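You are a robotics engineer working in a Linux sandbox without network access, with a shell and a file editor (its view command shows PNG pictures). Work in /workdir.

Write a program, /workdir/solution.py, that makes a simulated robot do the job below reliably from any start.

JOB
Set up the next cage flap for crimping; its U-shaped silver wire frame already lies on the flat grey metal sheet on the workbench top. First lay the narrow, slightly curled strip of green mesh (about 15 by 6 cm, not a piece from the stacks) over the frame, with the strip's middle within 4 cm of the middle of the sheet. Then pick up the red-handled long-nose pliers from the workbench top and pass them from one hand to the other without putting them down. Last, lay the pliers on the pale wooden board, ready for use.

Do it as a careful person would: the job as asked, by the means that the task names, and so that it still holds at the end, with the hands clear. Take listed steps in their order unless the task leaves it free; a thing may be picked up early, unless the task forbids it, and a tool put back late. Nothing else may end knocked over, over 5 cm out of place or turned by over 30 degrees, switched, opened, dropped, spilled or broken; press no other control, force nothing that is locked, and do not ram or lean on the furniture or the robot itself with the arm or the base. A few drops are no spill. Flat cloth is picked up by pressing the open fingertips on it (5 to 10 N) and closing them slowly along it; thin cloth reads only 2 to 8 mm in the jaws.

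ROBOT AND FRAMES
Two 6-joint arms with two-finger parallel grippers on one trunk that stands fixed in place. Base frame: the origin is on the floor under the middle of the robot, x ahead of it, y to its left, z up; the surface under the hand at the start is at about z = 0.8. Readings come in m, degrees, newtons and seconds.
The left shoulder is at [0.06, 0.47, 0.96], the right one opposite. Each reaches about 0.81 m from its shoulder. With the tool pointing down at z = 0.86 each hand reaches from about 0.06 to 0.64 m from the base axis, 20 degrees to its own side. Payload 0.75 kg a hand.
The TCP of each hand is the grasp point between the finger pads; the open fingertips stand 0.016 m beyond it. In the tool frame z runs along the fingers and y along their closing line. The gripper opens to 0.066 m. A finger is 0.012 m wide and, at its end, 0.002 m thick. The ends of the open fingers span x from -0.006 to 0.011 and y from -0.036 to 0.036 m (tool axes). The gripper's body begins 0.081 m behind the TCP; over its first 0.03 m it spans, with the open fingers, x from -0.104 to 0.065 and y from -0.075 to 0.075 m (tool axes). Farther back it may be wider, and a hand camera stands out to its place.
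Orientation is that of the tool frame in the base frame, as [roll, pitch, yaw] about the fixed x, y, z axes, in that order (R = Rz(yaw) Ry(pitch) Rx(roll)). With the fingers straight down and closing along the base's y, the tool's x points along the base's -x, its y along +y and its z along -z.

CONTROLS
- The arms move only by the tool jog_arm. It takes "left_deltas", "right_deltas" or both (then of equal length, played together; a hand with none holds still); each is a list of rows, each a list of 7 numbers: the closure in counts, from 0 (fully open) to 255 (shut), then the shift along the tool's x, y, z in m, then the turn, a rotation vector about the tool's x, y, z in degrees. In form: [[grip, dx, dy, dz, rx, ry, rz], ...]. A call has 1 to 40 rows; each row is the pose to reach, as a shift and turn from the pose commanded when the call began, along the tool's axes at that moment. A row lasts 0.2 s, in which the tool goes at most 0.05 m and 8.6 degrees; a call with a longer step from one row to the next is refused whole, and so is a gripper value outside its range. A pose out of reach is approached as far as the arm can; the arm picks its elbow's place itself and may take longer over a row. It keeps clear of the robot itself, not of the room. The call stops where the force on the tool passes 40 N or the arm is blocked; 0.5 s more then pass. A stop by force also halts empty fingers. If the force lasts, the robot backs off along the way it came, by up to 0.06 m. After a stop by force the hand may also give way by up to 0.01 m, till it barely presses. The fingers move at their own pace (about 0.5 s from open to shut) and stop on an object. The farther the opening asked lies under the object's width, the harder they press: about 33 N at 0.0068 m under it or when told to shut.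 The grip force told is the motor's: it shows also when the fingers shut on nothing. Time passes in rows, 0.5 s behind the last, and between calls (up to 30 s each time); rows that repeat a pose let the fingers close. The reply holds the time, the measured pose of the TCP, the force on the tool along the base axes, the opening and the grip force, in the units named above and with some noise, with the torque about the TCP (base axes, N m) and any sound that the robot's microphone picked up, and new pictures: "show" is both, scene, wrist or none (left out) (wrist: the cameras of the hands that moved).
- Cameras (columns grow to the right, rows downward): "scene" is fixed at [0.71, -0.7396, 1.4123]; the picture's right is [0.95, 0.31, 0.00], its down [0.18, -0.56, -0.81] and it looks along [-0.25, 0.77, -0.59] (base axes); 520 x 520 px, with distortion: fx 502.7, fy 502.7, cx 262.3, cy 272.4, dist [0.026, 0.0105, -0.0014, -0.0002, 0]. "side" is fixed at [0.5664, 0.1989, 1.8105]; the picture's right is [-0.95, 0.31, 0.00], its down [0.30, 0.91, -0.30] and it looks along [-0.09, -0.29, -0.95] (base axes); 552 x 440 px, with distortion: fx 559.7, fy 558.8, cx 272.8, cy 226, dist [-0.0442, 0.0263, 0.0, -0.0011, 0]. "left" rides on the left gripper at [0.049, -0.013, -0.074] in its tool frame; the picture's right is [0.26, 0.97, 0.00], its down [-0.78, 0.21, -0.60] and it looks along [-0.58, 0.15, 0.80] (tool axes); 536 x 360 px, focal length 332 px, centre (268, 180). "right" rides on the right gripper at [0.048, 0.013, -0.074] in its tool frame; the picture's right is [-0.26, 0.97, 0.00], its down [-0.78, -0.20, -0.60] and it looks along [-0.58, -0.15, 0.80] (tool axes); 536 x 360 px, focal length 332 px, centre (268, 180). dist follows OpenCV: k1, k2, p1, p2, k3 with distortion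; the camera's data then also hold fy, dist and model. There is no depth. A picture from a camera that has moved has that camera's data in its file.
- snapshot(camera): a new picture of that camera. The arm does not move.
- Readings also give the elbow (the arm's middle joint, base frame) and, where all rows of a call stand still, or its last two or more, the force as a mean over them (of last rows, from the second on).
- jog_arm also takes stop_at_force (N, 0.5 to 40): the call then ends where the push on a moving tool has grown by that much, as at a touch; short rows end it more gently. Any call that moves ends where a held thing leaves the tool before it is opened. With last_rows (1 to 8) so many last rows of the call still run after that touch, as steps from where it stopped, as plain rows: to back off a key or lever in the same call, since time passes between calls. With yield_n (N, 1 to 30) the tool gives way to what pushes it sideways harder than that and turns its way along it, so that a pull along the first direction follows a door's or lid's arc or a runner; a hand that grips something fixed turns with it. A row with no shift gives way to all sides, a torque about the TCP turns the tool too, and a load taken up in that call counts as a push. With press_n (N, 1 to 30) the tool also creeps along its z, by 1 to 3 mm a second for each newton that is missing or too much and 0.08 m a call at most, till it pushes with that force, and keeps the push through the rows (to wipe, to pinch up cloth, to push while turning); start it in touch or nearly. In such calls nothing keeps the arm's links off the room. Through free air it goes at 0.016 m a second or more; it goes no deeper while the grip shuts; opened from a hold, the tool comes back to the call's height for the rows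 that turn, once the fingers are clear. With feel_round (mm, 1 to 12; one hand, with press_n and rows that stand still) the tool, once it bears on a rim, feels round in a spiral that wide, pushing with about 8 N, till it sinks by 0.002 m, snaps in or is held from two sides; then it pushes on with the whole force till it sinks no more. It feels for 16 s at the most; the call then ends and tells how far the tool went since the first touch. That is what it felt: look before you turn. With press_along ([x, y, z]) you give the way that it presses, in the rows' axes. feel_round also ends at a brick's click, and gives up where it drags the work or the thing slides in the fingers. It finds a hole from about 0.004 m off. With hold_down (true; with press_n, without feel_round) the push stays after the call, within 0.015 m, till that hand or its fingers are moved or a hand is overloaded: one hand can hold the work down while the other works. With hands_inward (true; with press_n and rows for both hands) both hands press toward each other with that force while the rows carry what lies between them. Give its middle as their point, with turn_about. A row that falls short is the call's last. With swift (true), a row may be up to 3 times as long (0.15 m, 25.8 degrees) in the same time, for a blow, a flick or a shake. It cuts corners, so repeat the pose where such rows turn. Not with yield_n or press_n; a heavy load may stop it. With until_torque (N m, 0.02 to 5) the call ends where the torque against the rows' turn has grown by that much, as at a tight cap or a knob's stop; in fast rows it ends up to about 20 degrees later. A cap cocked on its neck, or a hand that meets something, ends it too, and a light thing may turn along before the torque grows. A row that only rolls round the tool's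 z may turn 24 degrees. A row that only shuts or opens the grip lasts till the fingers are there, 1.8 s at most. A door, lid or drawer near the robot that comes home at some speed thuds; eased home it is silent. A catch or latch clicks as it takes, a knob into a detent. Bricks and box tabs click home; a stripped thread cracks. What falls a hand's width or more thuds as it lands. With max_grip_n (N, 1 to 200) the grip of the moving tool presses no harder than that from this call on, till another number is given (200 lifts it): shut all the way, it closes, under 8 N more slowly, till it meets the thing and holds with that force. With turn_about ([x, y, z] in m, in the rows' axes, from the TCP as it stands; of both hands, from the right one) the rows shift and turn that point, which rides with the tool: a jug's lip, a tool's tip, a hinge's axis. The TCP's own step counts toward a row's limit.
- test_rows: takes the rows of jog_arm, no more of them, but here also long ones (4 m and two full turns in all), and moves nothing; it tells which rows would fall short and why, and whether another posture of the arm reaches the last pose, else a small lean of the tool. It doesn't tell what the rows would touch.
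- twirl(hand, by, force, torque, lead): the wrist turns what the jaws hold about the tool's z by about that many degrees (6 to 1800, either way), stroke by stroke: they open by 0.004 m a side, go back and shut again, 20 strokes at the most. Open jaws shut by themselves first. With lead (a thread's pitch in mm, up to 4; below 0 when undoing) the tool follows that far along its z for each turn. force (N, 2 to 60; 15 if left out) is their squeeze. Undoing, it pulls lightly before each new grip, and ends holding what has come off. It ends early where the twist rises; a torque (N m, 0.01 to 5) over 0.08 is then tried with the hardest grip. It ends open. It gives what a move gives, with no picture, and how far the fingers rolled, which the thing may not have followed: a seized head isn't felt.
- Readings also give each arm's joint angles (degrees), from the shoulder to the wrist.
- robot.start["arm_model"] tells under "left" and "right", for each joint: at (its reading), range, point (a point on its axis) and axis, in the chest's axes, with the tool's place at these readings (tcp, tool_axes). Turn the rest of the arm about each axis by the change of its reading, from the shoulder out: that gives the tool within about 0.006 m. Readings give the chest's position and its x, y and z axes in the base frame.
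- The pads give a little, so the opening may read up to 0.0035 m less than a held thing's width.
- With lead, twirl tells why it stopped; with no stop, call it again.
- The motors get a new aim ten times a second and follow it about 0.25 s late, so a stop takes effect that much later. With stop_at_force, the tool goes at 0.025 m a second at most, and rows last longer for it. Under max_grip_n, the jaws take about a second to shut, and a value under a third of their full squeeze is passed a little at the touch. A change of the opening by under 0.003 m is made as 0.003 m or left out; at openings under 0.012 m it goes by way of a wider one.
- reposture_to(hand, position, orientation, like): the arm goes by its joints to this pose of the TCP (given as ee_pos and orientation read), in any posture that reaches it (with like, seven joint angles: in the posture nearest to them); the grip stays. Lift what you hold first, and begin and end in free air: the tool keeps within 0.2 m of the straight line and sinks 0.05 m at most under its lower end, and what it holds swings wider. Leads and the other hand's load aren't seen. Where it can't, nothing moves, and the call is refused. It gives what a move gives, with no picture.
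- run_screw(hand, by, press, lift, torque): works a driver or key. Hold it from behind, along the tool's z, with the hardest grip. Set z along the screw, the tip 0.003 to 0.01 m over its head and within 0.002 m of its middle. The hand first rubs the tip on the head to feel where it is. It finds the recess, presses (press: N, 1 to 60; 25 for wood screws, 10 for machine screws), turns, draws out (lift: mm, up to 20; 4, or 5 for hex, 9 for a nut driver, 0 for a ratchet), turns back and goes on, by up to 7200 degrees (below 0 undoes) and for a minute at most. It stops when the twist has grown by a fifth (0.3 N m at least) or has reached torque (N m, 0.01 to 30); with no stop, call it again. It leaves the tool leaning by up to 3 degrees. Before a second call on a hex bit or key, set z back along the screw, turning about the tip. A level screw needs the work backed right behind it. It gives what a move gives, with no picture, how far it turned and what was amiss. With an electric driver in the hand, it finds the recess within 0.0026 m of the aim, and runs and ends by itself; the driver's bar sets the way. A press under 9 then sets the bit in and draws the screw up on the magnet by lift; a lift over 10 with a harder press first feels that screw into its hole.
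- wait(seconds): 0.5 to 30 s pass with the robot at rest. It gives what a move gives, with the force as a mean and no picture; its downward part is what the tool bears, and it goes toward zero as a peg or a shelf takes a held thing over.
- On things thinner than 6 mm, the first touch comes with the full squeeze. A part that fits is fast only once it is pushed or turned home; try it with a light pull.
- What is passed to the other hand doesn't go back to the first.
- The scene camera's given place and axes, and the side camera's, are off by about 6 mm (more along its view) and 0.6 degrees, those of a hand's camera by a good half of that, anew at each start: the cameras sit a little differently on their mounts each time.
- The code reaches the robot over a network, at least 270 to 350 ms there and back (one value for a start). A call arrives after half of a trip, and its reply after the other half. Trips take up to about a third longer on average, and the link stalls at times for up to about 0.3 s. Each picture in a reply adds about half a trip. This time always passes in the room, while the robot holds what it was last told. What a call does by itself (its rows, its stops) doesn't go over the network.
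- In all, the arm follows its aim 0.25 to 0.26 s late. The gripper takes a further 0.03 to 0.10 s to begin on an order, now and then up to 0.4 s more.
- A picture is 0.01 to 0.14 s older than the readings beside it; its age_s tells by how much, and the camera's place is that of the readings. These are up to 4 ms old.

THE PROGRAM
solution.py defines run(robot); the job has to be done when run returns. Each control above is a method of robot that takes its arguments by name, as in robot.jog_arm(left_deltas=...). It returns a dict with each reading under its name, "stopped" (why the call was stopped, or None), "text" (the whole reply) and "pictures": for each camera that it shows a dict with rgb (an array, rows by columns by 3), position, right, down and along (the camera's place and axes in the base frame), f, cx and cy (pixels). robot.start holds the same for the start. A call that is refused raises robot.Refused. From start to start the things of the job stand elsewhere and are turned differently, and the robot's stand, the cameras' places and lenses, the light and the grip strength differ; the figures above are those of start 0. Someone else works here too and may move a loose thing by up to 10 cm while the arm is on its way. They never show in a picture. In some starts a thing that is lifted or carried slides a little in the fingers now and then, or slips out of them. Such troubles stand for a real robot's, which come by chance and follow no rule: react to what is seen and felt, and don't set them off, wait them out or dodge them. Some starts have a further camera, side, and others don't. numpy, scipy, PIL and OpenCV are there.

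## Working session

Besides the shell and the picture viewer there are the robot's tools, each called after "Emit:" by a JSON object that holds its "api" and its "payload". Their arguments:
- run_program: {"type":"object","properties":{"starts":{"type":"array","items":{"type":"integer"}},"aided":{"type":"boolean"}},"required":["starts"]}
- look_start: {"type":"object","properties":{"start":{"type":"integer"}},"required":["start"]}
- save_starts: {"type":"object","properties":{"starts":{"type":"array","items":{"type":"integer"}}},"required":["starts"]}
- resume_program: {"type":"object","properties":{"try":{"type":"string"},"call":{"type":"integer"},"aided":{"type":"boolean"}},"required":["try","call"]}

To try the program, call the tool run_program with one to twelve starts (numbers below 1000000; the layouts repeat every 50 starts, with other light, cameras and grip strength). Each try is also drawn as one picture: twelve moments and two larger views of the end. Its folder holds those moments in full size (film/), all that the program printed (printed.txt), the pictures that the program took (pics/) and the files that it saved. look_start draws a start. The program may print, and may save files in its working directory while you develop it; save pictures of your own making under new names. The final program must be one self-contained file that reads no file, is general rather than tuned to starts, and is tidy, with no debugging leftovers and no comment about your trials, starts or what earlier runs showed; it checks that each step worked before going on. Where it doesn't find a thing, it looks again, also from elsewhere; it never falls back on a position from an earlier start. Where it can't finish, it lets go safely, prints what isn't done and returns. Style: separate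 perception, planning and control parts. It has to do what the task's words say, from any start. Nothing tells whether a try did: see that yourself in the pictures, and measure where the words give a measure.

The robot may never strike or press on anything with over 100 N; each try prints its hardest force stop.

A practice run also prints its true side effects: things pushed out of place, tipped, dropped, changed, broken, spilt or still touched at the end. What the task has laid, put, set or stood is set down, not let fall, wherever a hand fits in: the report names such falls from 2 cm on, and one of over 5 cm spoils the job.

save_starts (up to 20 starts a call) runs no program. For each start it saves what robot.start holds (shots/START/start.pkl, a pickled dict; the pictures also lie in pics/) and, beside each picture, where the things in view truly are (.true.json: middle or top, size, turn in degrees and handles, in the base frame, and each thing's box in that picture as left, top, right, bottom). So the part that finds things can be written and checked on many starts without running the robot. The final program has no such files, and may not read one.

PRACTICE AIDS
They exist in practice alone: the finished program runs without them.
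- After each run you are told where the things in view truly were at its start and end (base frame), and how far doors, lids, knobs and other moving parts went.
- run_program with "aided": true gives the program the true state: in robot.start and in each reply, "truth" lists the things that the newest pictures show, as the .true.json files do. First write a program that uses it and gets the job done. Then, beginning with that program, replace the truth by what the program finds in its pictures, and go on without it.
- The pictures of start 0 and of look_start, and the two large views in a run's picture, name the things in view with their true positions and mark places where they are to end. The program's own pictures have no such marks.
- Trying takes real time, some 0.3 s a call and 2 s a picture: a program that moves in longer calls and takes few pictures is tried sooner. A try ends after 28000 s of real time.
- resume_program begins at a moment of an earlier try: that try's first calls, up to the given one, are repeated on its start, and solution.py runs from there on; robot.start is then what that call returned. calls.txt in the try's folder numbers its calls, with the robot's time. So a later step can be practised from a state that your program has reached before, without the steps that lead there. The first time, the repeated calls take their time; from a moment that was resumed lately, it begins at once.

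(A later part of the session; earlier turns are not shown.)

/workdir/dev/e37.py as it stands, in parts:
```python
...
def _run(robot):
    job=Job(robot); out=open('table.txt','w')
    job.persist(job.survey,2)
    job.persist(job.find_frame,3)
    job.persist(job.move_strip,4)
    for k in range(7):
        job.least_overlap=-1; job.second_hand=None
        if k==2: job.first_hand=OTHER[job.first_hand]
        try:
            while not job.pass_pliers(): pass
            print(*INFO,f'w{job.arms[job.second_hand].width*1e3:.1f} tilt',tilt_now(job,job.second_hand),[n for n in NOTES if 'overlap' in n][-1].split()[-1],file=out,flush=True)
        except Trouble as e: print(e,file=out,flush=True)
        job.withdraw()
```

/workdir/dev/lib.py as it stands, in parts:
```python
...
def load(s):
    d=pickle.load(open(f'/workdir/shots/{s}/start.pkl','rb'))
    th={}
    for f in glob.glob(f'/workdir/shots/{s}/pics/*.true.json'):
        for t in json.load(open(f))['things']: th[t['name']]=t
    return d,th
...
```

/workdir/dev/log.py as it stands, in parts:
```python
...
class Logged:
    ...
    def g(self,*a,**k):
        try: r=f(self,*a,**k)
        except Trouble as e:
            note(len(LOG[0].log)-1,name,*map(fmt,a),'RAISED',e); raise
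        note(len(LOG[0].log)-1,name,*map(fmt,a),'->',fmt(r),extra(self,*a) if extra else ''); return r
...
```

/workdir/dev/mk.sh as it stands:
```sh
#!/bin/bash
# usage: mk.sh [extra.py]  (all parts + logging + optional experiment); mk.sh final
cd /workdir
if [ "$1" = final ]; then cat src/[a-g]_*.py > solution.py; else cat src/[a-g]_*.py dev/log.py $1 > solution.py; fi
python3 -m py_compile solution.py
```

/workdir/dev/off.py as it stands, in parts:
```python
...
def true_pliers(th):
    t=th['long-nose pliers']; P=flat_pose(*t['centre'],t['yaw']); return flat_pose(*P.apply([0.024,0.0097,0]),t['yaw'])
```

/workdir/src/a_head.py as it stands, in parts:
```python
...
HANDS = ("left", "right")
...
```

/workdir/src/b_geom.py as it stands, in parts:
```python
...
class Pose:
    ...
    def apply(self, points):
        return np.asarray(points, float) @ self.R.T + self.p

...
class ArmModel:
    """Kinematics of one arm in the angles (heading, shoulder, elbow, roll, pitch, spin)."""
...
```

```bash
cd /workdir; cat dev/plan.py; echo ------; cat dev/log.py; echo ------; cat dev/e39.py; echo -----; cat dev/brief.py; echo ----; cat dev/tug.sh
```

```text
exec(open('dev/off.py').read())
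def things_of(th):
    f=lambda n,z,d=0: flat_pose(*th[n]['centre'][:2],z,th[n]['yaw']+d)
    return dict(sheet=f('zinc sheet',0.802,90),board=f('cage base board',0.815),strip=f(STRIP_NAME,0.8133),pliers=true_pliers(th))
G=bench_grid(*BENCH_AREA,MAP_STEP/3)[::3,::3]
def fake_clutter(sh):
    h=np.zeros(G.shape[:2]); X=G[...,:2]-sh.p[:2]
    def seg(a,b,r,z):
        a,b=np.array(a),np.array(b);t=np.clip((X-a)@(b-a)/((b-a)@(b-a)+1e-12),0,1); m=np.linalg.norm(X-a-t[...,None]*(b-a),axis=-1)<r; h[m]=np.maximum(h[m],z)
    seg((0.02,0.06),(0.17,0.085),0.003,0.004); seg((0.179,-0.2),(0.3,-0.28),0.035,.25); seg((0.447,-0.017),(0.6,-0.05),0.08,.25); seg((0.36,0.363),(0.42,0.37),0.05,.25); seg((0.17,0.40),(0.27,0.54),0.025,.25);seg((0.24,0.58),(0.33,0.66),0.05,.25)
    return h
def nm(g): return f"{g.hand[0]} {'END' if g.site==END else 'NECK' if g.site==NECK else str(round(g.site.u*1e3))+'+'*(g.site.v>0)} t{g.tilt} k{g.skew}"
if __name__=='__main__':
  for s in eval(sys.argv[1]):
    d,th=lib.load(s); C=Calibration(d,{h:ArmModel(d,h) for h in HANDS}); T=things_of(th); cl=fake_clutter(T['sheet']); o=f'{s:2d}'; t0=time.time()
    try:
        for k in range(3):
            goal=T['sheet']@flat_pose(-0.01,0.01,0.015,5); h,hold,P=Planner(C,T,cl).strip_move(goal)
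            o+=f" s{h[0]}"; T['strip']=P
            if np.linalg.norm(P.p-goal.p)<0.001: break
        hands={'left':0,'right':0}
        for k in range(5):
            pl=Planner(C,T,cl); m=cheapest(replace(m,cost=m.cost+d) for h,d in hands.items() for m in [pl.pliers_move(h,True)])
            if m.grip is None: raise Trouble('no reach')
            g,way=m.grip,m.way; q=C.readings_for(g.hand,T['pliers']@g.hold)
            o+=f" | {nm(g)} e{q[2]:.0f} p{q[4]:.0f} c{m.cost:.1f}"; hands={g.hand:0,OTHER[g.hand]:6}
            if way is None: break
            w=way[-1] if way else T['pliers']@g.hold; P=m.goal; o+=f" ->{np.linalg.norm(P.p-T['pliers'].p)*100:.0f}cm {wrap(P.yaw-T['pliers'].yaw):+.0f} t{np.degrees(np.arccos(-w.R[2,2])):.0f}"; T['pliers']=P
        c,t=pl.taking(g); Q=pl.meeting(g,t); c,B=pl.laying(t)
        o+=f" || t{t.tilt} lay {c:.1f} e{C.readings_for(t.hand,B@t.hold)[2]:.0f} m{covers(T['board'],BOARD_SIZE,B.apply(PLIERS_POINTS)).min()*1e3:.0f}"
        if t.hand=='right':
            ok=[np.isfinite(Planner(C,dict(T,board=T['board'].shifted(r*heading(a))),cl).laying(t)[0]) for r in (0.06,0.1) for a in (0,45,90,135)]
            o+=' RIGHT '+''.join('.' if k else 'X' for k in ok)+f" board {T['board'].p[:2].round(2).tolist()} {T['board'].yaw:.0f}"
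    except Trouble as e: o+=' FAIL '+str(e)
    print(o,f'{time.time()-t0:.0f}s',flush=True)
------


# ---- development logging ----
import pickle,traceback
np.set_printoptions(suppress=True,linewidth=200,precision=1)
NOTES=[]
def note(*a):
    NOTES.append(' '.join(str(x) for x in a))
class Logged:
    def __init__(s,robot):
        s._r=robot; s.start=robot.start; s.Refused=robot.Refused; s.log=[('start',{},robot.start)]
    def __getattr__(s,name):
        def f(**kw):
            r=getattr(s._r,name)(**kw); s.log.append((name,kw,r))
            odd=[l for l in r['text'].split('\n') if l!='taken' and not l.startswith(('left_','right_','time_s','chest','left joints allow','right joints allow'))]
            if odd: note('   !',len(s.log)-1,name,odd)
            return r
        return f
    def save(s): pickle.dump(s.log,open('log.pkl','wb'))
def fmt(x):
    if isinstance(x,Pose): return f'({x.p[0]:.3f},{x.p[1]:.3f},{x.p[2]:.3f} y{x.yaw:.0f} t{np.degrees(np.arccos(min(1,abs(x.R[2,2])))):.0f})'
    if isinstance(x,Grip): return f"[{x.hand[0]} {'END' if x.site==END else 'NECK' if x.site==NECK else (round(float(x.site.u),3),x.site.v)} t{x.tilt} k{x.skew} s{x.swing:.0f}]"
    if isinstance(x,Move): return f'Move {x.cost:.1f} {fmt(x.grip)} {fmt(x.goal)}'
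    if isinstance(x,Arm): return x.hand[0]
    if isinstance(x,(float,np.floating)): return f'{x:.4g}'
    if isinstance(x,tuple): return '<'+' '.join(fmt(y) for y in x)+'>'
    if isinstance(x,list): return f'[{len(x)}]'
    if isinstance(x,(Shot,Sight,np.ndarray,dict)): return '.'
    return str(x)
LOG=[None]
def spy(cls,name,extra=None):
    f=getattr(cls,name)
    def g(self,*a,**k):
        try: r=f(self,*a,**k)
        except Trouble as e:
            note(len(LOG[0].log)-1,name,*map(fmt,a),'RAISED',e); raise
        note(len(LOG[0].log)-1,name,*map(fmt,a),'->',fmt(r),extra(self,*a) if extra else ''); return r
    setattr(cls,name,g)
def _e(arm,pose):
    h=arm.pose; return f"err {pose.R.T@(h.p-pose.p)*1e3} dz {(h.p-pose.p)[2]*1e3:.1f} {np.linalg.norm(rotvec(h.R@pose.R.T)):.1f} F {arm.rig.reply[arm.hand+'_ft_force']} e{arm.angles[2]:.0f} p{arm.angles[4]:.0f}"
spy(Arm,'trace',lambda s,p,*a:_e(s,p[-1])); spy(Arm,'swing',lambda s,p,*a:_e(s,p)); spy(Arm,'squeeze',lambda s,*a:f'w{s.width*1e3:.1f} z{s.pose.p[2]*1e3:.1f}')
spy(Pattern,'search',lambda s,*a:s.cue.__name__)
for n in ('strip_move','meeting'): spy(Planner,n)
for n in ('last_look','choose_hand','measure_strip','measure_pliers','held_pliers','has_moved','strip_is_laid','pliers_are_laid','set_down','search_everywhere'): spy(Job,n)
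_ho=handles_overlap
def handles_overlap(*a):
    r=_ho(*a); note(len(LOG[0].log)-1,'overlap',f'{r:.2f}'); return r
_run=run
def run(robot):
    robot=LOG[0]=Logged(robot)
    try: _run(robot)
    except Exception: print(traceback.format_exc()[-900:])
    finally:
        robot.save(); open('notes.txt','w').write('\n'.join(NOTES)+'\n')
------
def quiet(f,*a,**k):
    try: f(*a,**k); return ''
    except Trouble as e: return 'L' if 'left the tool' in str(e) else 'S'
def run(robot):
    robot=LOG[0]=Logged(robot)
    try: exp(robot)
    except Exception: print(traceback.format_exc()[-400:])
    finally: open('notes.txt','w').write('\n'.join(NOTES)+'\n')
def exp(robot):
    job=Job(robot); job.survey(); hand='right' if job.things['pliers'].yaw<0 else 'left'
    shot=job.inspect(hand,'pliers'); job.measure_pliers([shot])
    job.last_look(Grip(hand,TUG_SITES[0],50),shot)
    P=job.things['pliers']; arm=job.arms[hand]; sh=arm.model.shoulder; out=open('table.txt','w')
    b=bearing(P.p-sh)+(-4.5 if hand=='right' else -5)
    arm.open_to(0.03)
    for tilt in (54,57,60,62,64,66):
        g=Grip(hand,TUG_SITES[0],tilt)
        for r in np.arange(0.80,0.7,-0.0005):
            tool=flat_pose(*(sh+r*heading(b))[:2],0.807,b+180)@g.hold
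            if arm.model.slack(tool)>0 and arm.calibration.readings_for(hand,tool.shifted(0.002*UP))[1]<arm.model.high[1]-0.4: break
        rmax=r-0.028
        tool=tool.shifted(-0.012*heading(b))
        s=quiet(arm.glide_to,tool.shifted(0.010*UP),heading(b)); o=f't{tilt} rmax {rmax:.4f} {s} {_e(arm,tool.shifted(0.010*UP))}'
        for k,up in enumerate((0.006,0.003,0.0,-0.004,-0.008)):
            s=quiet(arm.trace,[tool.shifted(up*UP+0.002*(k+1)*heading(b))],0.003); o+=f' |{s} {(arm.pose.p-tool.p)[2]*1e3:.1f} r{(rotvec(tool.R.T@arm.pose.R))[1]:.1f}'
        o+=' '+quiet(job.back_off,arm)
        print(o,file=out,flush=True)
    job.withdraw(); job.rest(hand)
-----
import sys,glob,re
for d in sorted(glob.glob(f'/workdir/runs/{sys.argv[1]}*')):
    print('==',d.split('/')[-1])
    for l in open(d+'/notes.txt'):
        if re.search(sys.argv[2] if len(sys.argv)>2 else 'RAISED|!|meeting|squeeze|overlap|moved.*True|laid -> False|everywhere',l): print('  ',l.strip()[:200])
----
for r in runs/$1*; do echo == $r; awk '/last_look/{f=1} f' $r/notes.txt | grep -v 'stops so far: [0-9], the hardest at 40 N..$' | grep -B1 -A1 -E 'squeeze (5|7|10|14) |last_look' | grep -v -E '^--|swing|measure|trace .2. 0.008' | head -${2:-19} | cut -c1-125; done
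```

```bash
cd /workdir; python3 - <<'E'
s=open('dev/plan.py').read()
s=s.replace("if way is None: break","if m.goal is None: break").replace('t{g.tilt} k{g.skew}"','t{g.tilt} k{g.skew} s{g.swing:.0f}"').replace("for k in range(5):\n            pl=","for k in range(7):\n            pl=")
s=s.replace("""o+=f" ->{np""","""o+=(' NUDGE' if way is None else '')+f" ->{np""")
open('dev/plan.py','w').write(s)
E
dev/mk.sh; cat dev/off.py; time python3 dev/plan.py "[11,17,22,29,36,0]"
```

```text
import pickle,sys,time,glob,json
sys.path.insert(0,'/workdir/dev'); import lib
exec(''.join(open(f).read() for f in sorted(glob.glob('/workdir/src/[a-e]_*.py'))))
np.set_printoptions(suppress=True,linewidth=200,precision=1)
def replay(run,upto=None,tips=True,tipto=24):
    run=glob.glob(f'/workdir/runs/{run}')[0]
    log=pickle.load(open(f'{run}/log.pkl','rb'));st=log[0][2]
    M={h:ArmModel(st,h) for h in HANDS};C=Calibration(st,M);last=st;sh=[]
    for i,(n,kw,r) in enumerate(log):
        if 'left_ee_pos' in r: last=r
        q={h:(M[h].from_readings(last[h+'_joint angles'],last[h+'_ee_pos']),last[h+'_width']) for h in HANDS}
        for c,p in r['pictures'].items():
            if c in HANDS and (upto is None or i<=upto): C.learn(c,q[c][0],p)
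            sh.append((i,c,p,q))
    if tips:
        for h in HANDS: C.learn_tips(h,[p for i,c,p,q in sh if c==h and i<=tipto])
    fx={}
    V=[]; B={h:[] for h in HANDS}
    for i,c,p,q in sh:
        if c in HANDS:
            o=[h for h in HANDS if h!=c][0]
            v=Sight(p,C.camera(c,q[c][0])[0],fingers(C.tool(c,q[c][0]),q[c][1])+arm_parts(C,o,*q[o]),np.median(B[c],axis=0) if len(B[c])>=5 else None); B[c].append(v.balance); v.tool=C.tool(c,q[c][0])
        else:
            if c not in fx: fx[c]=C.fixed_view(p).pose
            v=Sight(p,fx[c],sum((arm_parts(C,h,*q[h]) for h in HANDS),[]))
        v.i,v.cam,v.truth=i,c,{t['name']:t for t in log[i][2].get('truth',[])};V.append(v)
    s=int(run.split('start')[1])%50
    th=lib.load(s)[1] if s<40 else {}
    return log,C,V,th
STRIP_NAME='curled fifteen by six centimetre mesh panel'
def true_pliers(th):
    t=th['long-nose pliers']; P=flat_pose(*t['centre'],t['yaw']); return flat_pose(*P.apply([0.024,0.0097,0]),t['yaw'])
11 sr | l 29 t54 k0 s10 e28 p20 c12.7 ->6cm +10 t45 | l 11 t44 k0 s0 e40 p27 c4.0 ->7cm +11 t35 | l NECK t44 k0.0 s0 e43 p32 c1.4 || t44 lay 1.3 e36 m26 RIGHT .....XX. board [0.35, 0.24] 82 4s
17 sr | r 43 t57 k0 s5 e28 p16 c14.7 ->6cm +5 t45 | r 11 t50 k0 s0 e37 p20 c4.7 ->8cm -17 t35 | r NECK t44 k0.0 s0 e42 p26 c1.1 || t44 lay 0.9 e99 m44 3s
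22 sr | r 35 t57 k0 s0 e28 p18 c13.2 ->6cm +0 t45 | r 11 t44 k0 s0 e32 p31 c4.6 ->7cm -26 t44 | r NECK t44 k0.0 s0 e42 p26 c1.4 || t44 lay 1.3 e130 m26 3s
29 sr | r 19 t57 k20 s0 e27 p17 c8.8 ->12cm -5 t57 | r NECK t44 k0.0 s0 e42 p29 c1.1 || t44 lay 0.9 e88 m44 2s
36 sr | r 28 t57 k-10 s-10 e28 p24 c13.5 NUDGE ->1cm -10 t57 | r 19 t57 k-20 s0 e28 p17 c9.0 ->13cm -14 t35 | r NECK t44 k0.0 s0 e43 p32 c1.1 || t44 lay 0.9 e99 m44 3s
 0 sr | l END t38 k0.0 s0 e0 p128 cinf || t51 lay 1.0 e41 m44 RIGHT ........ board [0.33, 0.16] 84 2s
real	0m17.028s
user	0m16.619s
sys	0m0.329s
```

Emit:
{"api": "run_program", "payload": {"starts": [411,417,422,429,436,467,479,486]}}

```text
start 411: the program ran to its end; ended at 319 s after 146 calls; force stops 0; side effects: none; picture: runs/073_start411/film.png
truly, at the start (base frame, m): curled fifteen by six centimetre mesh panel middle [0.392, 0.009, 0.807], turned 122.0 degrees; zinc sheet middle [0.41, -0.18, 0.801], turned -90.0 degrees; long-nose pliers middle [0.721, 0.0, 0.807], turned 129.0 degrees; cage base board middle [0.352, 0.238, 0.807], turned 82.0 degrees; wire frame middle [0.451, -0.159, 0.803], turned -90.0 degrees; bottle cap middle [0.589, -0.381, 0.995], turned -70.0 degrees; water bottle middle [0.589, -0.381, 0.899], turned -70.0 degrees; long-nose pliers handle middle [0.717, -0.031, 0.807], turned to 0.0 degrees (shut 0.0, open 30.0)
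truly, at the end (base frame, m): curled fifteen by six centimetre mesh panel middle [0.403, -0.168, 0.81], turned 0.0 degrees; zinc sheet middle [0.41, -0.18, 0.801], turned -90.0 degrees; long-nose pliers middle [0.361, 0.221, 0.822], turned 65.0 degrees; cage base board middle [0.352, 0.238, 0.807], turned 82.0 degrees; long-nose pliers handle middle [0.331, 0.212, 0.822], turned to 0.6 degrees (shut 0.0, open 30.0); bottle cap middle [0.589, -0.381, 0.995], turned -70.0 degrees; wire frame middle [0.451, -0.159, 0.803], turned -90.0 degrees; water bottle middle [0.589, -0.381, 0.899], turned -70.0 degrees
truly, parts that move: long-nose pliers handle turns from 0 (shut) to 30 (open) degrees: 0 at the start, 0 to 0.6 on the way, 0.6 at the end; row of wire ends turns from 0 (shut) to 100 (open) degrees: -0 at the start, -0 to -0 on the way, 0 at the end; row of wire tips turns from 0 (shut) to 120 (open) degrees: -0 at the start, -0 to -0 on the way, -0 at the end; row of wire tips turns from 0 (shut) to 120 (open) degrees: -0 at the start, -0 to -0 on the way, -0 at the end; row of wire tips turns from 0 (shut) to 120 (open) degrees: -0 at the start, -0 to -0 on the way, -0 at the end; row of wire tips turns from 0 (shut) to 120 (open) degrees: -0 at the start, -0 to -0 on the way, -0 at the end; row of wire tips turns from 0 (shut) to 120 (open) degrees: -0 at the start, -0 to -0 on the way, -0 at the end; row of wire ends turns from 0 (shut) to 100 (open) degrees: -0 at the start, -0 to -0 on the way, -0 at the end
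Done: the strip lies over the frame, and the pliers changed hands and lie on the board.

start 417: the program ran to its end; ended at 409 s after 172 calls; force stops 2, the hardest at 40 N; side effects: none; picture: runs/073_start417/film.png
truly, at the start (base frame, m): curled fifteen by six centimetre mesh panel middle [0.356, -0.019, 0.807], turned 34.0 degrees; zinc sheet middle [0.46, -0.23, 0.801], turned -90.0 degrees; long-nose pliers middle [0.738, 0.008, 0.807], turned -153.0 degrees; cage base board middle [0.43, 0.15, 0.807], turned 0.0 degrees; wire frame middle [0.501, -0.209, 0.803], turned -90.0 degrees; bottle cap middle [0.639, -0.431, 0.995], turned -70.0 degrees; water bottle middle [0.639, -0.431, 0.899], turned -70.0 degrees
truly, at the end (base frame, m): curled fifteen by six centimetre mesh panel middle [0.454, -0.217, 0.81], turned -1.0 degrees; zinc sheet middle [0.46, -0.23, 0.801], turned -90.0 degrees; long-nose pliers middle [0.434, 0.143, 0.822], turned 0.0 degrees; cage base board middle [0.43, 0.15, 0.807], turned 0.0 degrees; wire frame middle [0.501, -0.209, 0.803], turned -90.0 degrees; long-nose pliers handle middle [0.413, 0.167, 0.822], turned to 0.2 degrees (shut 0.0, open 30.0); bottle cap middle [0.639, -0.431, 0.995], turned -70.0 degrees
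truly, parts that move: long-nose pliers handle turns from 0 (shut) to 30 (open) degrees: 0 at the start, 0 to 0.2 on the way, 0.2 at the end; row of wire tips turns from 0 (shut) to 120 (open) degrees: -0 at the start, -0 to -0 on the way, -0 at the end; row of wire tips turns from 0 (shut) to 120 (open) degrees: -0 at the start, -0 to -0 on the way, -0 at the end; row of wire tips turns from 0 (shut) to 120 (open) degrees: -0 at the start, -0 to -0 on the way, -0 at the end; row of wire tips turns from 0 (shut) to 120 (open) degrees: -0 at the start, -0 to -0 on the way, -0 at the end; row of wire tips turns from 0 (shut) to 120 (open) degrees: -0 at the start, -0 to -0 on the way, -0 at the end; row of wire tips turns from 0 (shut) to 120 (open) degrees: -0 at the start, -0 to -0 on the way, -0 at the end; row of wire tips turns from 0 (shut) to 120 (open) degrees: -0 at the start, -0 to -0 on the way, -0 at the end
Trying again: the right hand was stopped: stopped in row 4 (right hand): the force on the tool passed its limit at 40 N (the readings are from after the stop); the commanded pose is now the measured one.
Trying again: the right hand was stopped: stopped in row 4 (right hand): the force on the tool passed its limit at 40 N (the readings are from after the stop); the commanded pose is now the measured one.
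Done: the strip lies over the frame, and the pliers changed hands and lie on the board.

start 422: the program ran to its end; ended at 291 s after 137 calls; force stops 0; side effects: none; picture: runs/073_start422/film.png
truly, at the start (base frame, m): curled fifteen by six centimetre mesh panel middle [0.427, -0.029, 0.807], turned 106.0 degrees; zinc sheet middle [0.46, -0.23, 0.801], turned -90.0 degrees; long-nose pliers middle [0.729, -0.002, 0.807], turned -139.0 degrees; cage base board middle [0.353, 0.202, 0.807], turned -68.0 degrees; wire frame middle [0.501, -0.209, 0.803], turned -90.0 degrees; bottle cap middle [0.639, -0.431, 0.995], turned -70.0 degrees; water bottle middle [0.639, -0.431, 0.899], turned -70.0 degrees
truly, at the end (base frame, m): curled fifteen by six centimetre mesh panel middle [0.449, -0.215, 0.81], turned -180.0 degrees; zinc sheet middle [0.46, -0.23, 0.801], turned -90.0 degrees; long-nose pliers middle [0.348, 0.2, 0.822], turned -82.0 degrees; cage base board middle [0.353, 0.202, 0.807], turned -68.0 degrees; long-nose pliers handle middle [0.369, 0.223, 0.822], turned to 0.0 degrees (shut 0.0, open 30.0); wire frame middle [0.501, -0.209, 0.803], turned -90.0 degrees; bottle cap middle [0.639, -0.431, 0.995], turned -70.0 degrees
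truly, parts that move: long-nose pliers handle turns from 0 (shut) to 30 (open) degrees: 0 at the start, 0 to 0.4 on the way, 0 at the end; row of wire tips turns from 0 (shut) to 120 (open) degrees: 0 at the start, 0 to 0 on the way, 0 at the end
Done: the strip lies over the frame, and the pliers changed hands and lie on the board.

start 429: the program ran to its end; ended at 298 s after 132 calls; force stops 0; side effects: none; picture: runs/073_start429/film.png
truly, at the start (base frame, m): curled fifteen by six centimetre mesh panel middle [0.383, -0.052, 0.807], turned -147.0 degrees; zinc sheet middle [0.46, -0.28, 0.801], turned -90.0 degrees; long-nose pliers middle [0.766, -0.083, 0.807], turned -175.0 degrees; cage base board middle [0.43, 0.1, 0.807], turned 0.0 degrees; wire frame middle [0.501, -0.259, 0.803], turned -90.0 degrees; bottle cap middle [0.639, -0.481, 0.995], turned -70.0 degrees; water bottle middle [0.639, -0.481, 0.899], turned -70.0 degrees
truly, at the end (base frame, m): curled fifteen by six centimetre mesh panel middle [0.453, -0.269, 0.81], turned -178.0 degrees; zinc sheet middle [0.46, -0.28, 0.801], turned -90.0 degrees; long-nose pliers middle [0.436, 0.09, 0.822], turned -1.0 degrees; cage base board middle [0.43, 0.1, 0.807], turned 0.0 degrees; wire frame middle [0.501, -0.259, 0.803], turned -90.0 degrees; long-nose pliers handle middle [0.415, 0.113, 0.822], turned to 0.0 degrees (shut 0.0, open 30.0); bottle cap middle [0.639, -0.481, 0.995], turned -70.0 degrees
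truly, parts that move: row of wire tips turns from 0 (shut) to 120 (open) degrees: -0 at the start, -0 to -0 on the way, -0 at the end; long-nose pliers handle turns from 0 (shut) to 30 (open) degrees: 0 at the start, 0 to 0.4 on the way, 0 at the end; row of wire tips turns from 0 (shut) to 120 (open) degrees: -0 at the start, -0 to -0 on the way, -0 at the end; row of wire tips turns from 0 (shut) to 120 (open) degrees: -0 at the start, -0 to -0 on the way, -0 at the end; row of wire tips turns from 0 (shut) to 120 (open) degrees: -0 at the start, -0 to -0 on the way, -0 at the end; row of wire tips turns from 0 (shut) to 120 (open) degrees: -0 at the start, -0 to -0 on the way, -0 at the end; row of wire tips turns from 0 (shut) to 120 (open) degrees: -0 at the start, -0 to -0 on the way, -0 at the end; row of wire tips turns from 0 (shut) to 120 (open) degrees: -0 at the start, -0 to -0 on the way, -0 at the end
Done: the strip lies over the frame, and the pliers changed hands and lie on the board.

start 436: the program ran to its end; ended at 316 s after 147 calls; force stops 0; side effects: none; picture: runs/073_start436/film.png
truly, at the start (base frame, m): curled fifteen by six centimetre mesh panel middle [0.418, -0.058, 0.807], turned -94.0 degrees; zinc sheet middle [0.46, -0.23, 0.801], turned -90.0 degrees; long-nose pliers middle [0.716, -0.015, 0.807], turned -111.0 degrees; cage base board middle [0.43, 0.15, 0.807], turned 0.0 degrees; wire frame middle [0.501, -0.209, 0.803], turned -90.0 degrees; bottle cap middle [0.639, -0.431, 0.995], turned -70.0 degrees; water bottle middle [0.639, -0.431, 0.899], turned -70.0 degrees; long-nose pliers handle middle [0.745, -0.004, 0.807], turned to 0.0 degrees (shut 0.0, open 30.0)
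truly, at the end (base frame, m): curled fifteen by six centimetre mesh panel middle [0.452, -0.218, 0.81], turned 180.0 degrees; zinc sheet middle [0.46, -0.23, 0.801], turned -90.0 degrees; long-nose pliers middle [0.431, 0.141, 0.822], turned 0.0 degrees; cage base board middle [0.43, 0.15, 0.807], turned 0.0 degrees; wire frame middle [0.501, -0.209, 0.803], turned -90.0 degrees; long-nose pliers handle middle [0.411, 0.164, 0.822], turned to 0.3 degrees (shut 0.0, open 30.0); bottle cap middle [0.639, -0.431, 0.995], turned -70.0 degrees
truly, parts that move: long-nose pliers handle turns from 0 (shut) to 30 (open) degrees: 0 at the start, 0 to 0.8 on the way, 0.3 at the end; row of wire tips turns from 0 (shut) to 120 (open) degrees: -0 at the start, -0 to -0 on the way, -0 at the end; row of wire tips turns from 0 (shut) to 120 (open) degrees: -0 at the start, -0 to -0 on the way, -0 at the end; row of wire tips turns from 0 (shut) to 120 (open) degrees: -0 at the start, -0 to -0 on the way, -0 at the end; row of wire tips turns from 0 (shut) to 120 (open) degrees: -0 at the start, -0 to -0 on the way, -0 at the end
Done: the strip lies over the frame, and the pliers changed hands and lie on the board.

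start 467: the program ran to its end; ended at 305 s after 132 calls; force stops 0; side effects: none; picture: runs/073_start467/film.png
truly, at the start (base frame, m): curled fifteen by six centimetre mesh panel middle [0.356, -0.019, 0.807], turned 34.0 degrees; zinc sheet middle [0.46, -0.23, 0.801], turned -90.0 degrees; long-nose pliers middle [0.738, 0.008, 0.807], turned -153.0 degrees; cage base board middle [0.43, 0.15, 0.807], turned 0.0 degrees; wire frame middle [0.501, -0.209, 0.803], turned -90.0 degrees; bottle cap middle [0.639, -0.431, 0.995], turned -70.0 degrees; water bottle middle [0.639, -0.431, 0.899], turned -70.0 degrees
truly, at the end (base frame, m): curled fifteen by six centimetre mesh panel middle [0.456, -0.219, 0.81], turned 0.0 degrees; zinc sheet middle [0.46, -0.23, 0.801], turned -90.0 degrees; long-nose pliers middle [0.435, 0.145, 0.822], turned 0.0 degrees; cage base board middle [0.43, 0.15, 0.807], turned 0.0 degrees; wire frame middle [0.501, -0.209, 0.803], turned -90.0 degrees; long-nose pliers handle middle [0.414, 0.169, 0.822], turned to 0.3 degrees (shut 0.0, open 30.0); bottle cap middle [0.639, -0.431, 0.995], turned -70.0 degrees
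truly, parts that move: long-nose pliers handle turns from 0 (shut) to 30 (open) degrees: 0 at the start, 0 to 0.4 on the way, 0.3 at the end; row of wire tips turns from 0 (shut) to 120 (open) degrees: -0 at the start, -0 to -0 on the way, -0 at the end; row of wire tips turns from 0 (shut) to 120 (open) degrees: -0 at the start, -0 to -0 on the way, -0 at the end; row of wire tips turns from 0 (shut) to 120 (open) degrees: 0 at the start, 0 to 0 on the way, 0 at the end; row of wire tips turns from 0 (shut) to 120 (open) degrees: -0 at the start, -0 to -0 on the way, -0 at the end
Done: the strip lies over the frame, and the pliers changed hands and lie on the board.

start 479: the program ran to its end; ended at 321 s after 139 calls; force stops 0; side effects: none; picture: runs/073_start479/film.png
truly, at the start (base frame, m): curled fifteen by six centimetre mesh panel middle [0.383, -0.052, 0.807], turned -147.0 degrees; zinc sheet middle [0.46, -0.28, 0.801], turned -90.0 degrees; long-nose pliers middle [0.766, -0.083, 0.807], turned -175.0 degrees; cage base board middle [0.43, 0.1, 0.807], turned 0.0 degrees; wire frame middle [0.501, -0.259, 0.803], turned -90.0 degrees; bottle cap middle [0.639, -0.481, 0.995], turned -70.0 degrees; water bottle middle [0.639, -0.481, 0.899], turned -70.0 degrees; long-nose pliers handle middle [0.789, -0.104, 0.807], turned to 0.0 degrees (shut 0.0, open 30.0)
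truly, at the end (base frame, m): curled fifteen by six centimetre mesh panel middle [0.452, -0.267, 0.81], turned -180.0 degrees; zinc sheet middle [0.46, -0.28, 0.801], turned -90.0 degrees; long-nose pliers middle [0.433, 0.091, 0.822], turned -1.0 degrees; cage base board middle [0.43, 0.1, 0.807], turned 0.0 degrees; wire frame middle [0.501, -0.259, 0.803], turned -90.0 degrees; long-nose pliers handle middle [0.413, 0.115, 0.822], turned to 0.6 degrees (shut 0.0, open 30.0); bottle cap middle [0.639, -0.481, 0.995], turned -70.0 degrees
truly, parts that move: long-nose pliers handle turns from 0 (shut) to 30 (open) degrees: 0 at the start, 0 to 0.7 on the way, 0.6 at the end; row of wire tips turns from 0 (shut) to 120 (open) degrees: -0 at the start, -0 to -0 on the way, -0 at the end; row of wire tips turns from 0 (shut) to 120 (open) degrees: -0 at the start, -0 to -0 on the way, -0 at the end; row of wire tips turns from 0 (shut) to 120 (open) degrees: -0 at the start, -0 to -0 on the way, -0 at the end; row of wire tips turns from 0 (shut) to 120 (open) degrees: -0 at the start, -0 to -0 on the way, -0 at the end; row of wire tips turns from 0 (shut) to 120 (open) degrees: -0 at the start, -0 to -0 on the way, -0 at the end; row of wire tips turns from 0 (shut) to 120 (open) degrees: -0 at the start, -0 to -0 on the way, -0 at the end; row of wire tips turns from 0 (shut) to 120 (open) degrees: -0 at the start, -0 to -0 on the way, -0 at the end
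Done: the strip lies over the frame, and the pliers changed hands and lie on the board.

start 486: the program ran to its end; ended at 301 s after 128 calls; force stops 0; side effects: none; picture: runs/073_start486/film.png
truly, at the start (base frame, m): curled fifteen by six centimetre mesh panel middle [0.418, -0.058, 0.807], turned -94.0 degrees; zinc sheet middle [0.46, -0.23, 0.801], turned -90.0 degrees; long-nose pliers middle [0.716, -0.015, 0.807], turned -111.0 degrees; cage base board middle [0.43, 0.15, 0.807], turned 0.0 degrees; wire frame middle [0.501, -0.209, 0.803], turned -90.0 degrees; bottle cap middle [0.639, -0.431, 0.995], turned -70.0 degrees
truly, at the end (base frame, m): curled fifteen by six centimetre mesh panel middle [0.457, -0.22, 0.81], turned 179.0 degrees; zinc sheet middle [0.46, -0.23, 0.801], turned -90.0 degrees; long-nose pliers middle [0.43, 0.14, 0.822], turned -1.0 degrees; cage base board middle [0.43, 0.15, 0.807], turned 0.0 degrees; wire frame middle [0.501, -0.209, 0.803], turned -90.0 degrees; long-nose pliers handle middle [0.409, 0.164, 0.822], turned to 0.3 degrees (shut 0.0, open 30.0); bottle cap middle [0.639, -0.431, 0.995], turned -70.0 degrees
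truly, parts that move: long-nose pliers handle turns from 0 (shut) to 30 (open) degrees: 0 at the start, 0 to 0.3 on the way, 0.3 at the end; row of wire tips turns from 0 (shut) to 120 (open) degrees: -0 at the start, -0 to -0 on the way, -0 at the end
Done: the strip lies over the frame, and the pliers changed hands and lie on the board.
```

```bash
cd /workdir; python3 dev/brief.py 073 'RAISED|last_look|squeeze|overlap|moved.*True|laid -> False|everywhere' | cut -c1-150; grep -n -B6 -A3 RAISED runs/073_start417/notes.txt | cut -c1-190
```

```text
== 073_start411
   46 squeeze 6 -> None w60.0 z815.7
   66 last_look [l (0.029, 0.0) t54 k0 s10] . -> Move 12.7 [l (0.029, 0.0) t54 k0 s10] (0.645,0.044,0.807 y140 t0)
   74 squeeze 7 -> None w12.2 z818.6
   82 last_look [l (0.011, 0.0) t44 k0 s0] . -> Move 4.1 [l (0.011, 0.0) t44 k0 s0] (0.579,0.072,0.807 y150 t0)
   90 squeeze 14 -> None w14.8 z819.2
   98 last_look [l NECK t44 k0.0 s0] . -> Move 1.5 [l NECK t44 k0.0 s0] None
   104 squeeze 200 -> None w10.3 z817.8
   107 overlap 0.73
   124 squeeze 200 -> None w10.3 z867.7
   129 overlap 0.82
== 073_start417
   37 squeeze 6 -> None w60.5 z816.7
   57 last_look [r (0.039, 0.0) t57 k0 s5] . -> Move 14.2 [r (0.039, 0.0) t57 k0 s5] (0.668,-0.046,0.807 y-147 t0)
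   65 squeeze 7 -> None w9.4 z819.4
   66 trace [13] 0.003 RAISED the right hand was stopped: stopped in row 4 (right hand): the force on the tool passed its limit at 40 N (the readings 
   76 last_look [r (0.039, 0.0) t57 k0 s0] . -> Move 14.3 [r (0.037, 0.0) t59 k0 s0] (0.670,-0.045,0.807 y-146 t0)
   84 squeeze 7 -> None w10.8 z819.1
   85 trace [13] 0.003 RAISED the right hand was stopped: stopped in row 4 (right hand): the force on the tool passed its limit at 40 N (the readings 
   95 last_look [r (0.039, 0.0) t57 k0 s0] . -> Move 14.0 [r (0.039, 0.0) t57 k0 s0] (0.667,-0.045,0.807 y-147 t0)
   103 squeeze 7 -> None w9.1 z820.2
   111 last_look [r (0.011, 0.0) t50 k-10 s0] . -> Move 4.7 [r (0.011, 0.0) t50 k-10 s0] (0.576,-0.090,0.807 y180 t0)
   119 squeeze 14 -> None w14.9 z819.4
   127 last_look [r NECK t44 k0.0 s0] . -> Move 1.0 [r NECK t44 k0.0 s0] None
   133 squeeze 200 -> None w10.3 z817.9
   136 overlap 0.84
   150 squeeze 200 -> None w10.8 z861.7
   155 overlap 0.94
== 073_start422
   37 squeeze 6 -> None w60.6 z817.3
   59 last_look [r (0.035, 0.0) t57 k0 s0] . -> Move 13.2 [r (0.035, 0.0) t57 k0 s0] (0.672,-0.064,0.807 y-139 t0)
   67 squeeze 7 -> None w10.8 z818.3
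   75 last_look [r (0.011, 0.0) t50 k0 s0] . -> Move 4.8 [r (0.011, 0.0) t50 k0 s0] (0.583,-0.077,0.807 y-135 t0)
   83 squeeze 14 -> None w15.0 z818.4
   91 last_look [r NECK t44 k0.0 s0] . -> Move 1.3 [r NECK t44 k0.0 s0] None
   99 squeeze 200 -> None w10.1 z818.6
   102 overlap 0.83
   115 squeeze 200 -> None w10.5 z872.9
   120 overlap 0.94
== 073_start429
   37 squeeze 6 -> None w58.7 z816.1
   57 last_look [r (0.029, 0.0) t57 k0 s5] . -> Move 11.8 [r (0.029, 0.0) t57 k0 s5] (0.690,-0.116,0.807 y-166 t0)
   65 squeeze 7 -> None w12.1 z818.6
   73 last_look [r (0.011, 0.0) t50 k0 s0] . -> Move 3.8 [r (0.011, 0.0) t50 k0 s0] (0.636,-0.150,0.807 y180 t0)
   81 squeeze 14 -> None w15.2 z818.9
   89 last_look [r NECK t44 k0.0 s0] . -> Move 1.1 [r NECK t44 k0.0 s0] None
   94 squeeze 200 -> None w10.3 z817.4
   97 overlap 0.86
   110 squeeze 200 -> None w10.6 z862.4
   115 overlap 0.90
== 073_start436
   37 squeeze 6 -> None w60.7 z816.9
   57 last_look [r (0.037, 0.0) t57 k0 s-10] . -> Move 13.2 [r (0.039, 0.0) t57 k0 s-10] (0.673,-0.086,0.807 y-122 t0)
   65 squeeze 7 -> None w8.3 z818.1
   73 last_look [r (0.011, 0.0) t50 k-10 s0] . -> Move 4.3 [r (0.011, 0.0) t50 k-10 s0] (0.583,-0.077,0.807 y-135 t0)
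   87 squeeze 14 -> None w14.9 z819.2
   95 last_look [r NECK t44 k0.0 s0] . -> Move 1.1 [r NECK t44 k0.0 s0] None
   101 squeeze 200 -> None w10.6 z817.6
   104 overlap 0.79
   122 squeeze 200 -> None w10.6 z856.5
   127 overlap 0.88
== 073_start467
   37 squeeze 6 -> None w60.5 z818.6
   58 last_look [r (0.039, 0.0) t59 k0 s0] . -> Move 13.9 [r (0.039, 0.0) t59 k0 s0] (0.660,-0.035,0.807 y-153 t0)
   66 squeeze 7 -> None w8.8 z818.6
   74 last_look [r (0.011, 0.0) t50 k0 s0] . -> Move 4.7 [r (0.011, 0.0) t50 k0 s0] (0.576,-0.090,0.807 y180 t0)
   82 squeeze 14 -> None w15.0 z819.5
   90 last_look [r NECK t44 k0.0 s0] . -> Move 1.0 [r NECK t44 k0.0 s0] None
   95 squeeze 200 -> None w10.5 z817.6
   98 overlap 0.85
   109 squeeze 200 -> None w10.5 z873.7
   114 overlap 0.97
== 073_start479
   37 squeeze 6 -> None w58.3 z815.2
   57 last_look [r (0.029, 0.0) t59 k0 s5] . -> Move 11.7 [r (0.025, 0.0) t57 k0 s10] (0.689,-0.122,0.807 y-165 t0)
   65 squeeze 7 -> None w12.2 z819.6
   73 last_look [r (0.011, 0.0) t44 k0 s0] . -> Move 3.9 [r (0.011, 0.0) t44 k0 s0] (0.636,-0.150,0.807 y180 t0)
   87 squeeze 14 -> None w15.1 z820.1
   95 last_look [r NECK t44 k0.0 s0] . -> Move 1.1 [r NECK t44 k0.0 s0] None
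   100 squeeze 200 -> None w10.4 z818.1
   103 overlap 0.84
   117 squeeze 200 -> None w10.4 z866.1
   122 overlap 0.96
== 073_start486
   37 squeeze 6 -> None w60.6 z817.9
   57 last_look [r (0.028, 0.0) t57 k-10 s-10] . -> Move 13.4 [r (0.028, 0.0) t57 k-10 s-10] (0.705,-0.037,0.807 y-122 t0)
   72 last_look [r (0.019, 0.0) t57 k-20 s0] . -> Move 10.2 [r (0.019, 0.0) t57 k-20 s0] (0.517,-0.006,0.807 y-165 t0)
   80 squeeze 10 -> None w14.9 z818.2
   88 last_look [r NECK t44 k0.0 s0] . -> Move 1.1 [r NECK t44 k0.0 s0] None
   93 squeeze 200 -> None w10.4 z817.5
   96 overlap 0.88
   106 squeeze 200 -> None w10.7 z868.5
   111 overlap 0.94
55-61 trace [1] 0.004 -> None err [2.4 0.6 1.4] dz -2.8 0.3 F [-19.3, -18.9, 6.6] e44 p8
56-62 trace [1] 0.004 -> None err [ 0.5 -0.5  0.4] dz -0.7 0.3 F [-24.1, -19.0, 5.5] e38 p10
57-63 trace [1] 0.004 -> None err [ 1.4 -2.1 -0.3] dz -1.1 0.6 F [-20.4, -18.1, 7.9] e34 p11
58-64 trace [1] 0.004 -> None err [-1.   1.3  0.6] dz 0.5 0.6 F [-27.5, -20.5, 6.0] e27 p14
59-65 squeeze 7 -> None w9.4 z819.4
60-   ! 66 jog_arm ['stops so far: 1, the hardest at 40 N', 'stopped in row 4 (right hand): the force on the tool passed its limit at 40 N (the readings are from after the stop); the command
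61:66 trace [13] 0.003 RAISED the right hand was stopped: stopped in row 4 (right hand): the force on the tool passed its limit at 40 N (the readings are from after the stop); the commanded 
62-   ! 67 reposture_to ['stops so far: 1, the hardest at 40 N']
63-   ! 68 jog_arm ['stops so far: 1, the hardest at 40 N']
64-   ! 69 jog_arm ['stops so far: 1, the hardest at 40 N']
--
91-82 trace [1] 0.004 -> None err [0.2 0.5 0.3] dz -0.4 0.1 F [-25.3, -19.6, 6.8] e33 p9
92-   ! 83 jog_arm ['stops so far: 1, the hardest at 40 N']
93-83 trace [1] 0.004 -> None err [-0.3  0.9 -0. ] dz 0.3 0.1 F [-28.4, -20.5, 6.1] e28 p12
94-   ! 84 jog_arm ['stops so far: 1, the hardest at 40 N']
95-84 squeeze 7 -> None w10.8 z819.1
96-   ! 85 jog_arm ['stops so far: 2, the hardest at 40 N', 'stopped in row 4 (right hand): the force on the tool passed its limit at 40 N (the readings are from after the stop); the command
97:85 trace [13] 0.003 RAISED the right hand was stopped: stopped in row 4 (right hand): the force on the tool passed its limit at 40 N (the readings are from after the stop); the commanded 
98-   ! 86 reposture_to ['stops so far: 2, the hardest at 40 N']
99-   ! 87 jog_arm ['stops so far: 2, the hardest at 40 N']
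100-   ! 88 jog_arm ['stops so far: 2, the hardest at 40 N']
```

```bash
cd /workdir; python3 - <<'E'
import pickle,numpy as np
np.set_printoptions(suppress=True,linewidth=200,precision=1)
log=pickle.load(open('runs/073_start417/log.pkl','rb'))
for i in [63,64,65,66,67,68,69,83,84,85,86,102,103,104,105]:
    n,kw,r=log[i]
    if 'right_ee_pos' in r: print(i,n,len(kw.get('right_deltas',[])),np.array(r['right_ee_pos'])*1e3,np.array(r['right_ft_force']),round(np.linalg.norm(r['right_ft_force'])),np.array(r['right_joint angles']),r['right_width'])
print(np.array(log[66][1]['right_deltas'])[:8,1:]*[1e3,1e3,1e3,1,1,1])
E
grep -h -A1 -E 'squeeze (7|10) ' runs/07[03]*/notes.txt | grep -E 'trace' | cut -c1-140 | head -20; grep -h -B1 -E 'squeeze (7|10) ' runs/073*/notes.txt | grep -E 'trace' | cut -c1-140
```

```text
63 jog_arm 3 [681.  -51.  823.9] [-20.4 -18.1   7.9] 28 [ 34.5  65.2   0.   44.9 -10.2  11.5   8.4] 0.0506
64 jog_arm 3 [687.4 -43.4 825.1] [-27.5 -20.5   6. ] 35 [34.5 68.3  0.  38.6 -5.  14.5  2.5] 0.0506
65 jog_arm 7 [687.5 -43.1 824.9] [-22.7 -18.1   5.2] 29 [34.5 68.5  0.  38.  -4.4 15.1  2.1] 0.0094
66 jog_arm 28 [687.1 -44.4 826.5] [-18.1 -14.9   2.5] 24 [34.5 67.9  0.  39.1 -5.5 14.5  3.5] 0.0091
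67 reposture_to 0 [687.  -44.4 824.9] [16.4 13.2 -3. ] 21 [34.5 67.9  0.  39.3 -5.5 14.2  3.5] 0.0091
68 jog_arm 2 [686.9 -44.5 824.6] [ 6.4  4.4 -0.4] 8 [34.5 67.9  0.  39.4 -5.6 14.1  3.5] 0.0302
69 jog_arm 11 [656.6 -61.5 879.1] [21.4 17.5 -7.1] 29 [34.8 52.6  0.  59.  -8.  10.4  5.8] 0.0302
83 jog_arm 2 [689.7 -42.7 824.8] [-28.4 -20.5   6.1] 36 [34.4 68.7  0.  38.8 -4.2 12.1  1.8] 0.0305
84 jog_arm 7 [690.5 -42.2 824.8] [-6.9 -3.9  4.7] 9 [34.4 69.   0.  38.1 -3.9 12.3  1.4] 0.0108
85 jog_arm 27 [690.3 -42.8 825.6] [-3.6 -2.9  1.3] 5 [34.3 68.7  0.  38.9 -3.6 11.6  1. ] 0.0108
86 reposture_to 0 [690.3 -42.8 825.1] [16.5 14.5 -1.4] 22 [34.3 68.7  0.  39.1 -3.6 11.3  1. ] 0.0108
102 jog_arm 3 [685.4 -42.7 825.7] [-26.9 -19.3   6.7] 34 [34.8 67.9  0.  39.2 -6.1 14.5  4.2] 0.0307
103 jog_arm 7 [686.3 -43.  825.5] [-22.5 -17.8   6.1] 29 [34.7 68.1  0.  38.8 -6.7 14.8  4.7] 0.0091
104 jog_arm 27 [637.8 -72.9 832.9] [20.8 14.7 -9.7] 27 [35.  54.5  0.  58.2 -4.6 20.5  3.8] 0.0089
105 jog_arm 2 [637.7 -72.9 833.9] [19.4 13.7 -8.4] 25 [35.  54.4  0.  58.3 -4.6 20.6  3.9] 0.03
[[-30.   -1.  -11.9  -0.   -2.5   0.2]
 [-31.2  -1.5 -13.3   0.1  -2.4   0.3]
 [-32.4  -2.1 -14.7   0.2  -2.4   0.4]
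 [-33.7  -2.6 -16.1   0.4  -2.4   0.5]
 [-32.5  -2.6 -18.1   0.3  -1.9   0.5]
 [-31.5  -2.6 -20.2   0.3  -1.5   0.5]
 [-30.6  -2.6 -22.2   0.3  -1.1   0.5]
 [-26.6  -2.8 -24.2   0.4   0.2   0.5]]
43 trace [1] 0.003 -> None err [-1.1  0.2 -0.2] dz 1.1 0.2 F [8.9, 10.1, -15.3] e56 p4
43 trace [1] 0.003 -> None err [0.4 0.3 0.1] dz -0.4 0.4 F [10.7, 11.9, -16.3] e53 p8
147 trace [1] 0.003 -> None err [-1.1 -0.8  1.1] dz 0.3 0.1 F [16.9, 19.5, -10.6] e53 p3
243 trace [1] 0.003 -> None err [-0.4 -1.3  0.9] dz -0.2 0.2 F [13.3, 7.3, -15.0] e53 p8
335 trace [1] 0.003 -> None err [-3.3 -2.2 -0.2] dz 2.9 0.8 F [12.6, 6.9, -14.4] e53 p8
431 trace [1] 0.003 -> None err [-0.8  1.3  1.2] dz -0.0 0.3 F [16.4, 8.5, -14.7] e52 p12
43 trace [1] 0.003 -> None err [-3.8  1.5 -0.2] dz 3.3 0.5 F [17.6, 6.6, -15.2] e51 p9
147 trace [1] 0.003 -> None err [-2.1 -0.2  0.5] dz 1.5 0.3 F [15.5, 7.1, -15.4] e52 p9
251 trace [1] 0.003 -> None err [-1.4 -0.5  0.5] dz 0.9 0.4 F [15.5, 5.3, -15.1] e52 p7
355 trace [1] 0.003 -> None err [-0.3 -0.4  0.4] dz 0.0 0.2 F [15.2, 5.3, -15.9] e53 p6
459 trace [1] 0.003 -> None err [-1.9  0.2  1.2] dz 0.9 0.4 F [14.6, 6.3, -16.3] e52 p6
75 trace [13] 0.003 -> None err [-2.7 -0.5 -0.7] dz 2.4 0.3 F [24.0, -14.9, -8.4] e49 p22
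68 trace [13] 0.003 -> None err [-4.7 -0.2 -1. ] dz 4.0 0.5 F [24.8, 14.4, -9.2] e45 p25
66 trace [13] 0.003 -> None err [-3.5  3.1  0.8] dz 2.5 0.6 F [17.5, 10.7, -11.7] e56 p19
66 trace [13] 0.003 -> None err [-7.4 -0.9  0.4] dz 6.0 0.6 F [23.5, 8.7, -10.0] e53 p31
67 trace [13] 0.003 -> None err [-4.5 -0.7 -1.4] dz 4.2 0.6 F [22.3, 17.8, -9.8] e45 p23
66 trace [13] 0.003 -> None err [-2.6  0.8 -0.3] dz 2.0 0.4 F [21.4, 15.6, -10.0] e46 p28
81 trace [13] 0.008 -> None err [-4.   2.6 -1.5] dz 3.9 0.8 F [13.5, 17.3, -9.8] e63 p34
73 trace [1] 0.004 -> None err [-0.3 -0.4  0.3] dz 0.1 0.6 F [-27.2, 17.1, 5.4] e28 p21
64 trace [1] 0.004 -> None err [-1.   1.3  0.6] dz 0.5 0.6 F [-27.5, -20.5, 6.0] e27 p14
66 trace [1] 0.004 -> None err [ 0.  -1.   0.4] dz -0.2 0.6 F [-27.6, -13.1, 7.9] e26 p19
64 trace [1] 0.004 -> None err [ 0.9 -0.9 -0.2] dz -0.6 0.2 F [-19.9, -14.8, 8.1] e29 p25
64 trace [1] 0.004 -> None err [ 1.1  0.1 -0.7] dz -0.5 0.3 F [-26.5, -10.4, 7.1] e28 p34
65 trace [1] 0.004 -> None err [ 0.7 -0.4 -0. ] dz -0.6 0.2 F [-16.8, -18.7, 8.9] e29 p14
64 trace [1] 0.004 -> None err [-0.3  1.1 -1. ] dz 0.8 0.2 F [-20.8, -16.7, 7.5] e29 p23
79 trace [1] 0.004 -> None err [0.6 0.5 0. ] dz -0.5 0.2 F [-28.5, -12.6, 7.1] e26 p18
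```

```bash
cd /workdir; cp -r src src_v10; python3 - <<'E'
exec(open('dev/off.py').read())
for s in range(40):
    d,th=lib.load(s); P=true_pliers(th); M={h:ArmModel(d,h) for h in HANDS}
    pts=P.apply(np.array([[0.052,0,0],[0.011,0,0],[-0.1,0.025,0],[-0.1,-0.025,0]]))
    r={h:np.linalg.norm(pts[:,:2]-M[h].shoulder[:2],axis=1) for h in HANDS}
    if min(r[h].min() for h in HANDS)>0.70: print(s,(P.p*1e3).round(),round(P.yaw),{h:(r[h]*1e3).round().tolist() for h in HANDS})
E
```

```text
0 [751.  11. 807.] 156 {'left': [778.0, 819.0, 932.0, 925.0], 'right': [816.0, 836.0, 878.0, 918.0]}
8 [695.  65. 807.] -177 {'left': [711.0, 744.0, 849.0, 823.0], 'right': [789.0, 821.0, 898.0, 926.0]}
9 [649. -30. 807.] 136 {'left': [721.0, 762.0, 871.0, 874.0], 'right': [729.0, 734.0, 734.0, 782.0]}
11 [698.  13. 807.] 129 {'left': [735.0, 775.0, 876.0, 888.0], 'right': [800.0, 800.0, 785.0, 834.0]}
13 [696. -54. 807.] -151 {'left': [806.0, 820.0, 888.0, 844.0], 'right': [708.0, 749.0, 859.0, 862.0]}
17 [721. -12. 807.] -153 {'left': [795.0, 813.0, 889.0, 847.0], 'right': [753.0, 794.0, 901.0, 907.0]}
19 [683.  -5. 807.] -151 {'left': [764.0, 779.0, 850.0, 807.0], 'right': [726.0, 766.0, 874.0, 880.0]}
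22 [717. -25. 807.] -139 {'left': [814.0, 821.0, 873.0, 826.0], 'right': [742.0, 783.0, 896.0, 891.0]}
29 [743. -95. 807.] -175 {'left': [850.0, 878.0, 976.0, 944.0], 'right': [732.0, 769.0, 863.0, 881.0]}
36 [716. -41. 807.] -111 {'left': [848.0, 835.0, 833.0, 784.0], 'right': [743.0, 775.0, 881.0, 854.0]}
```

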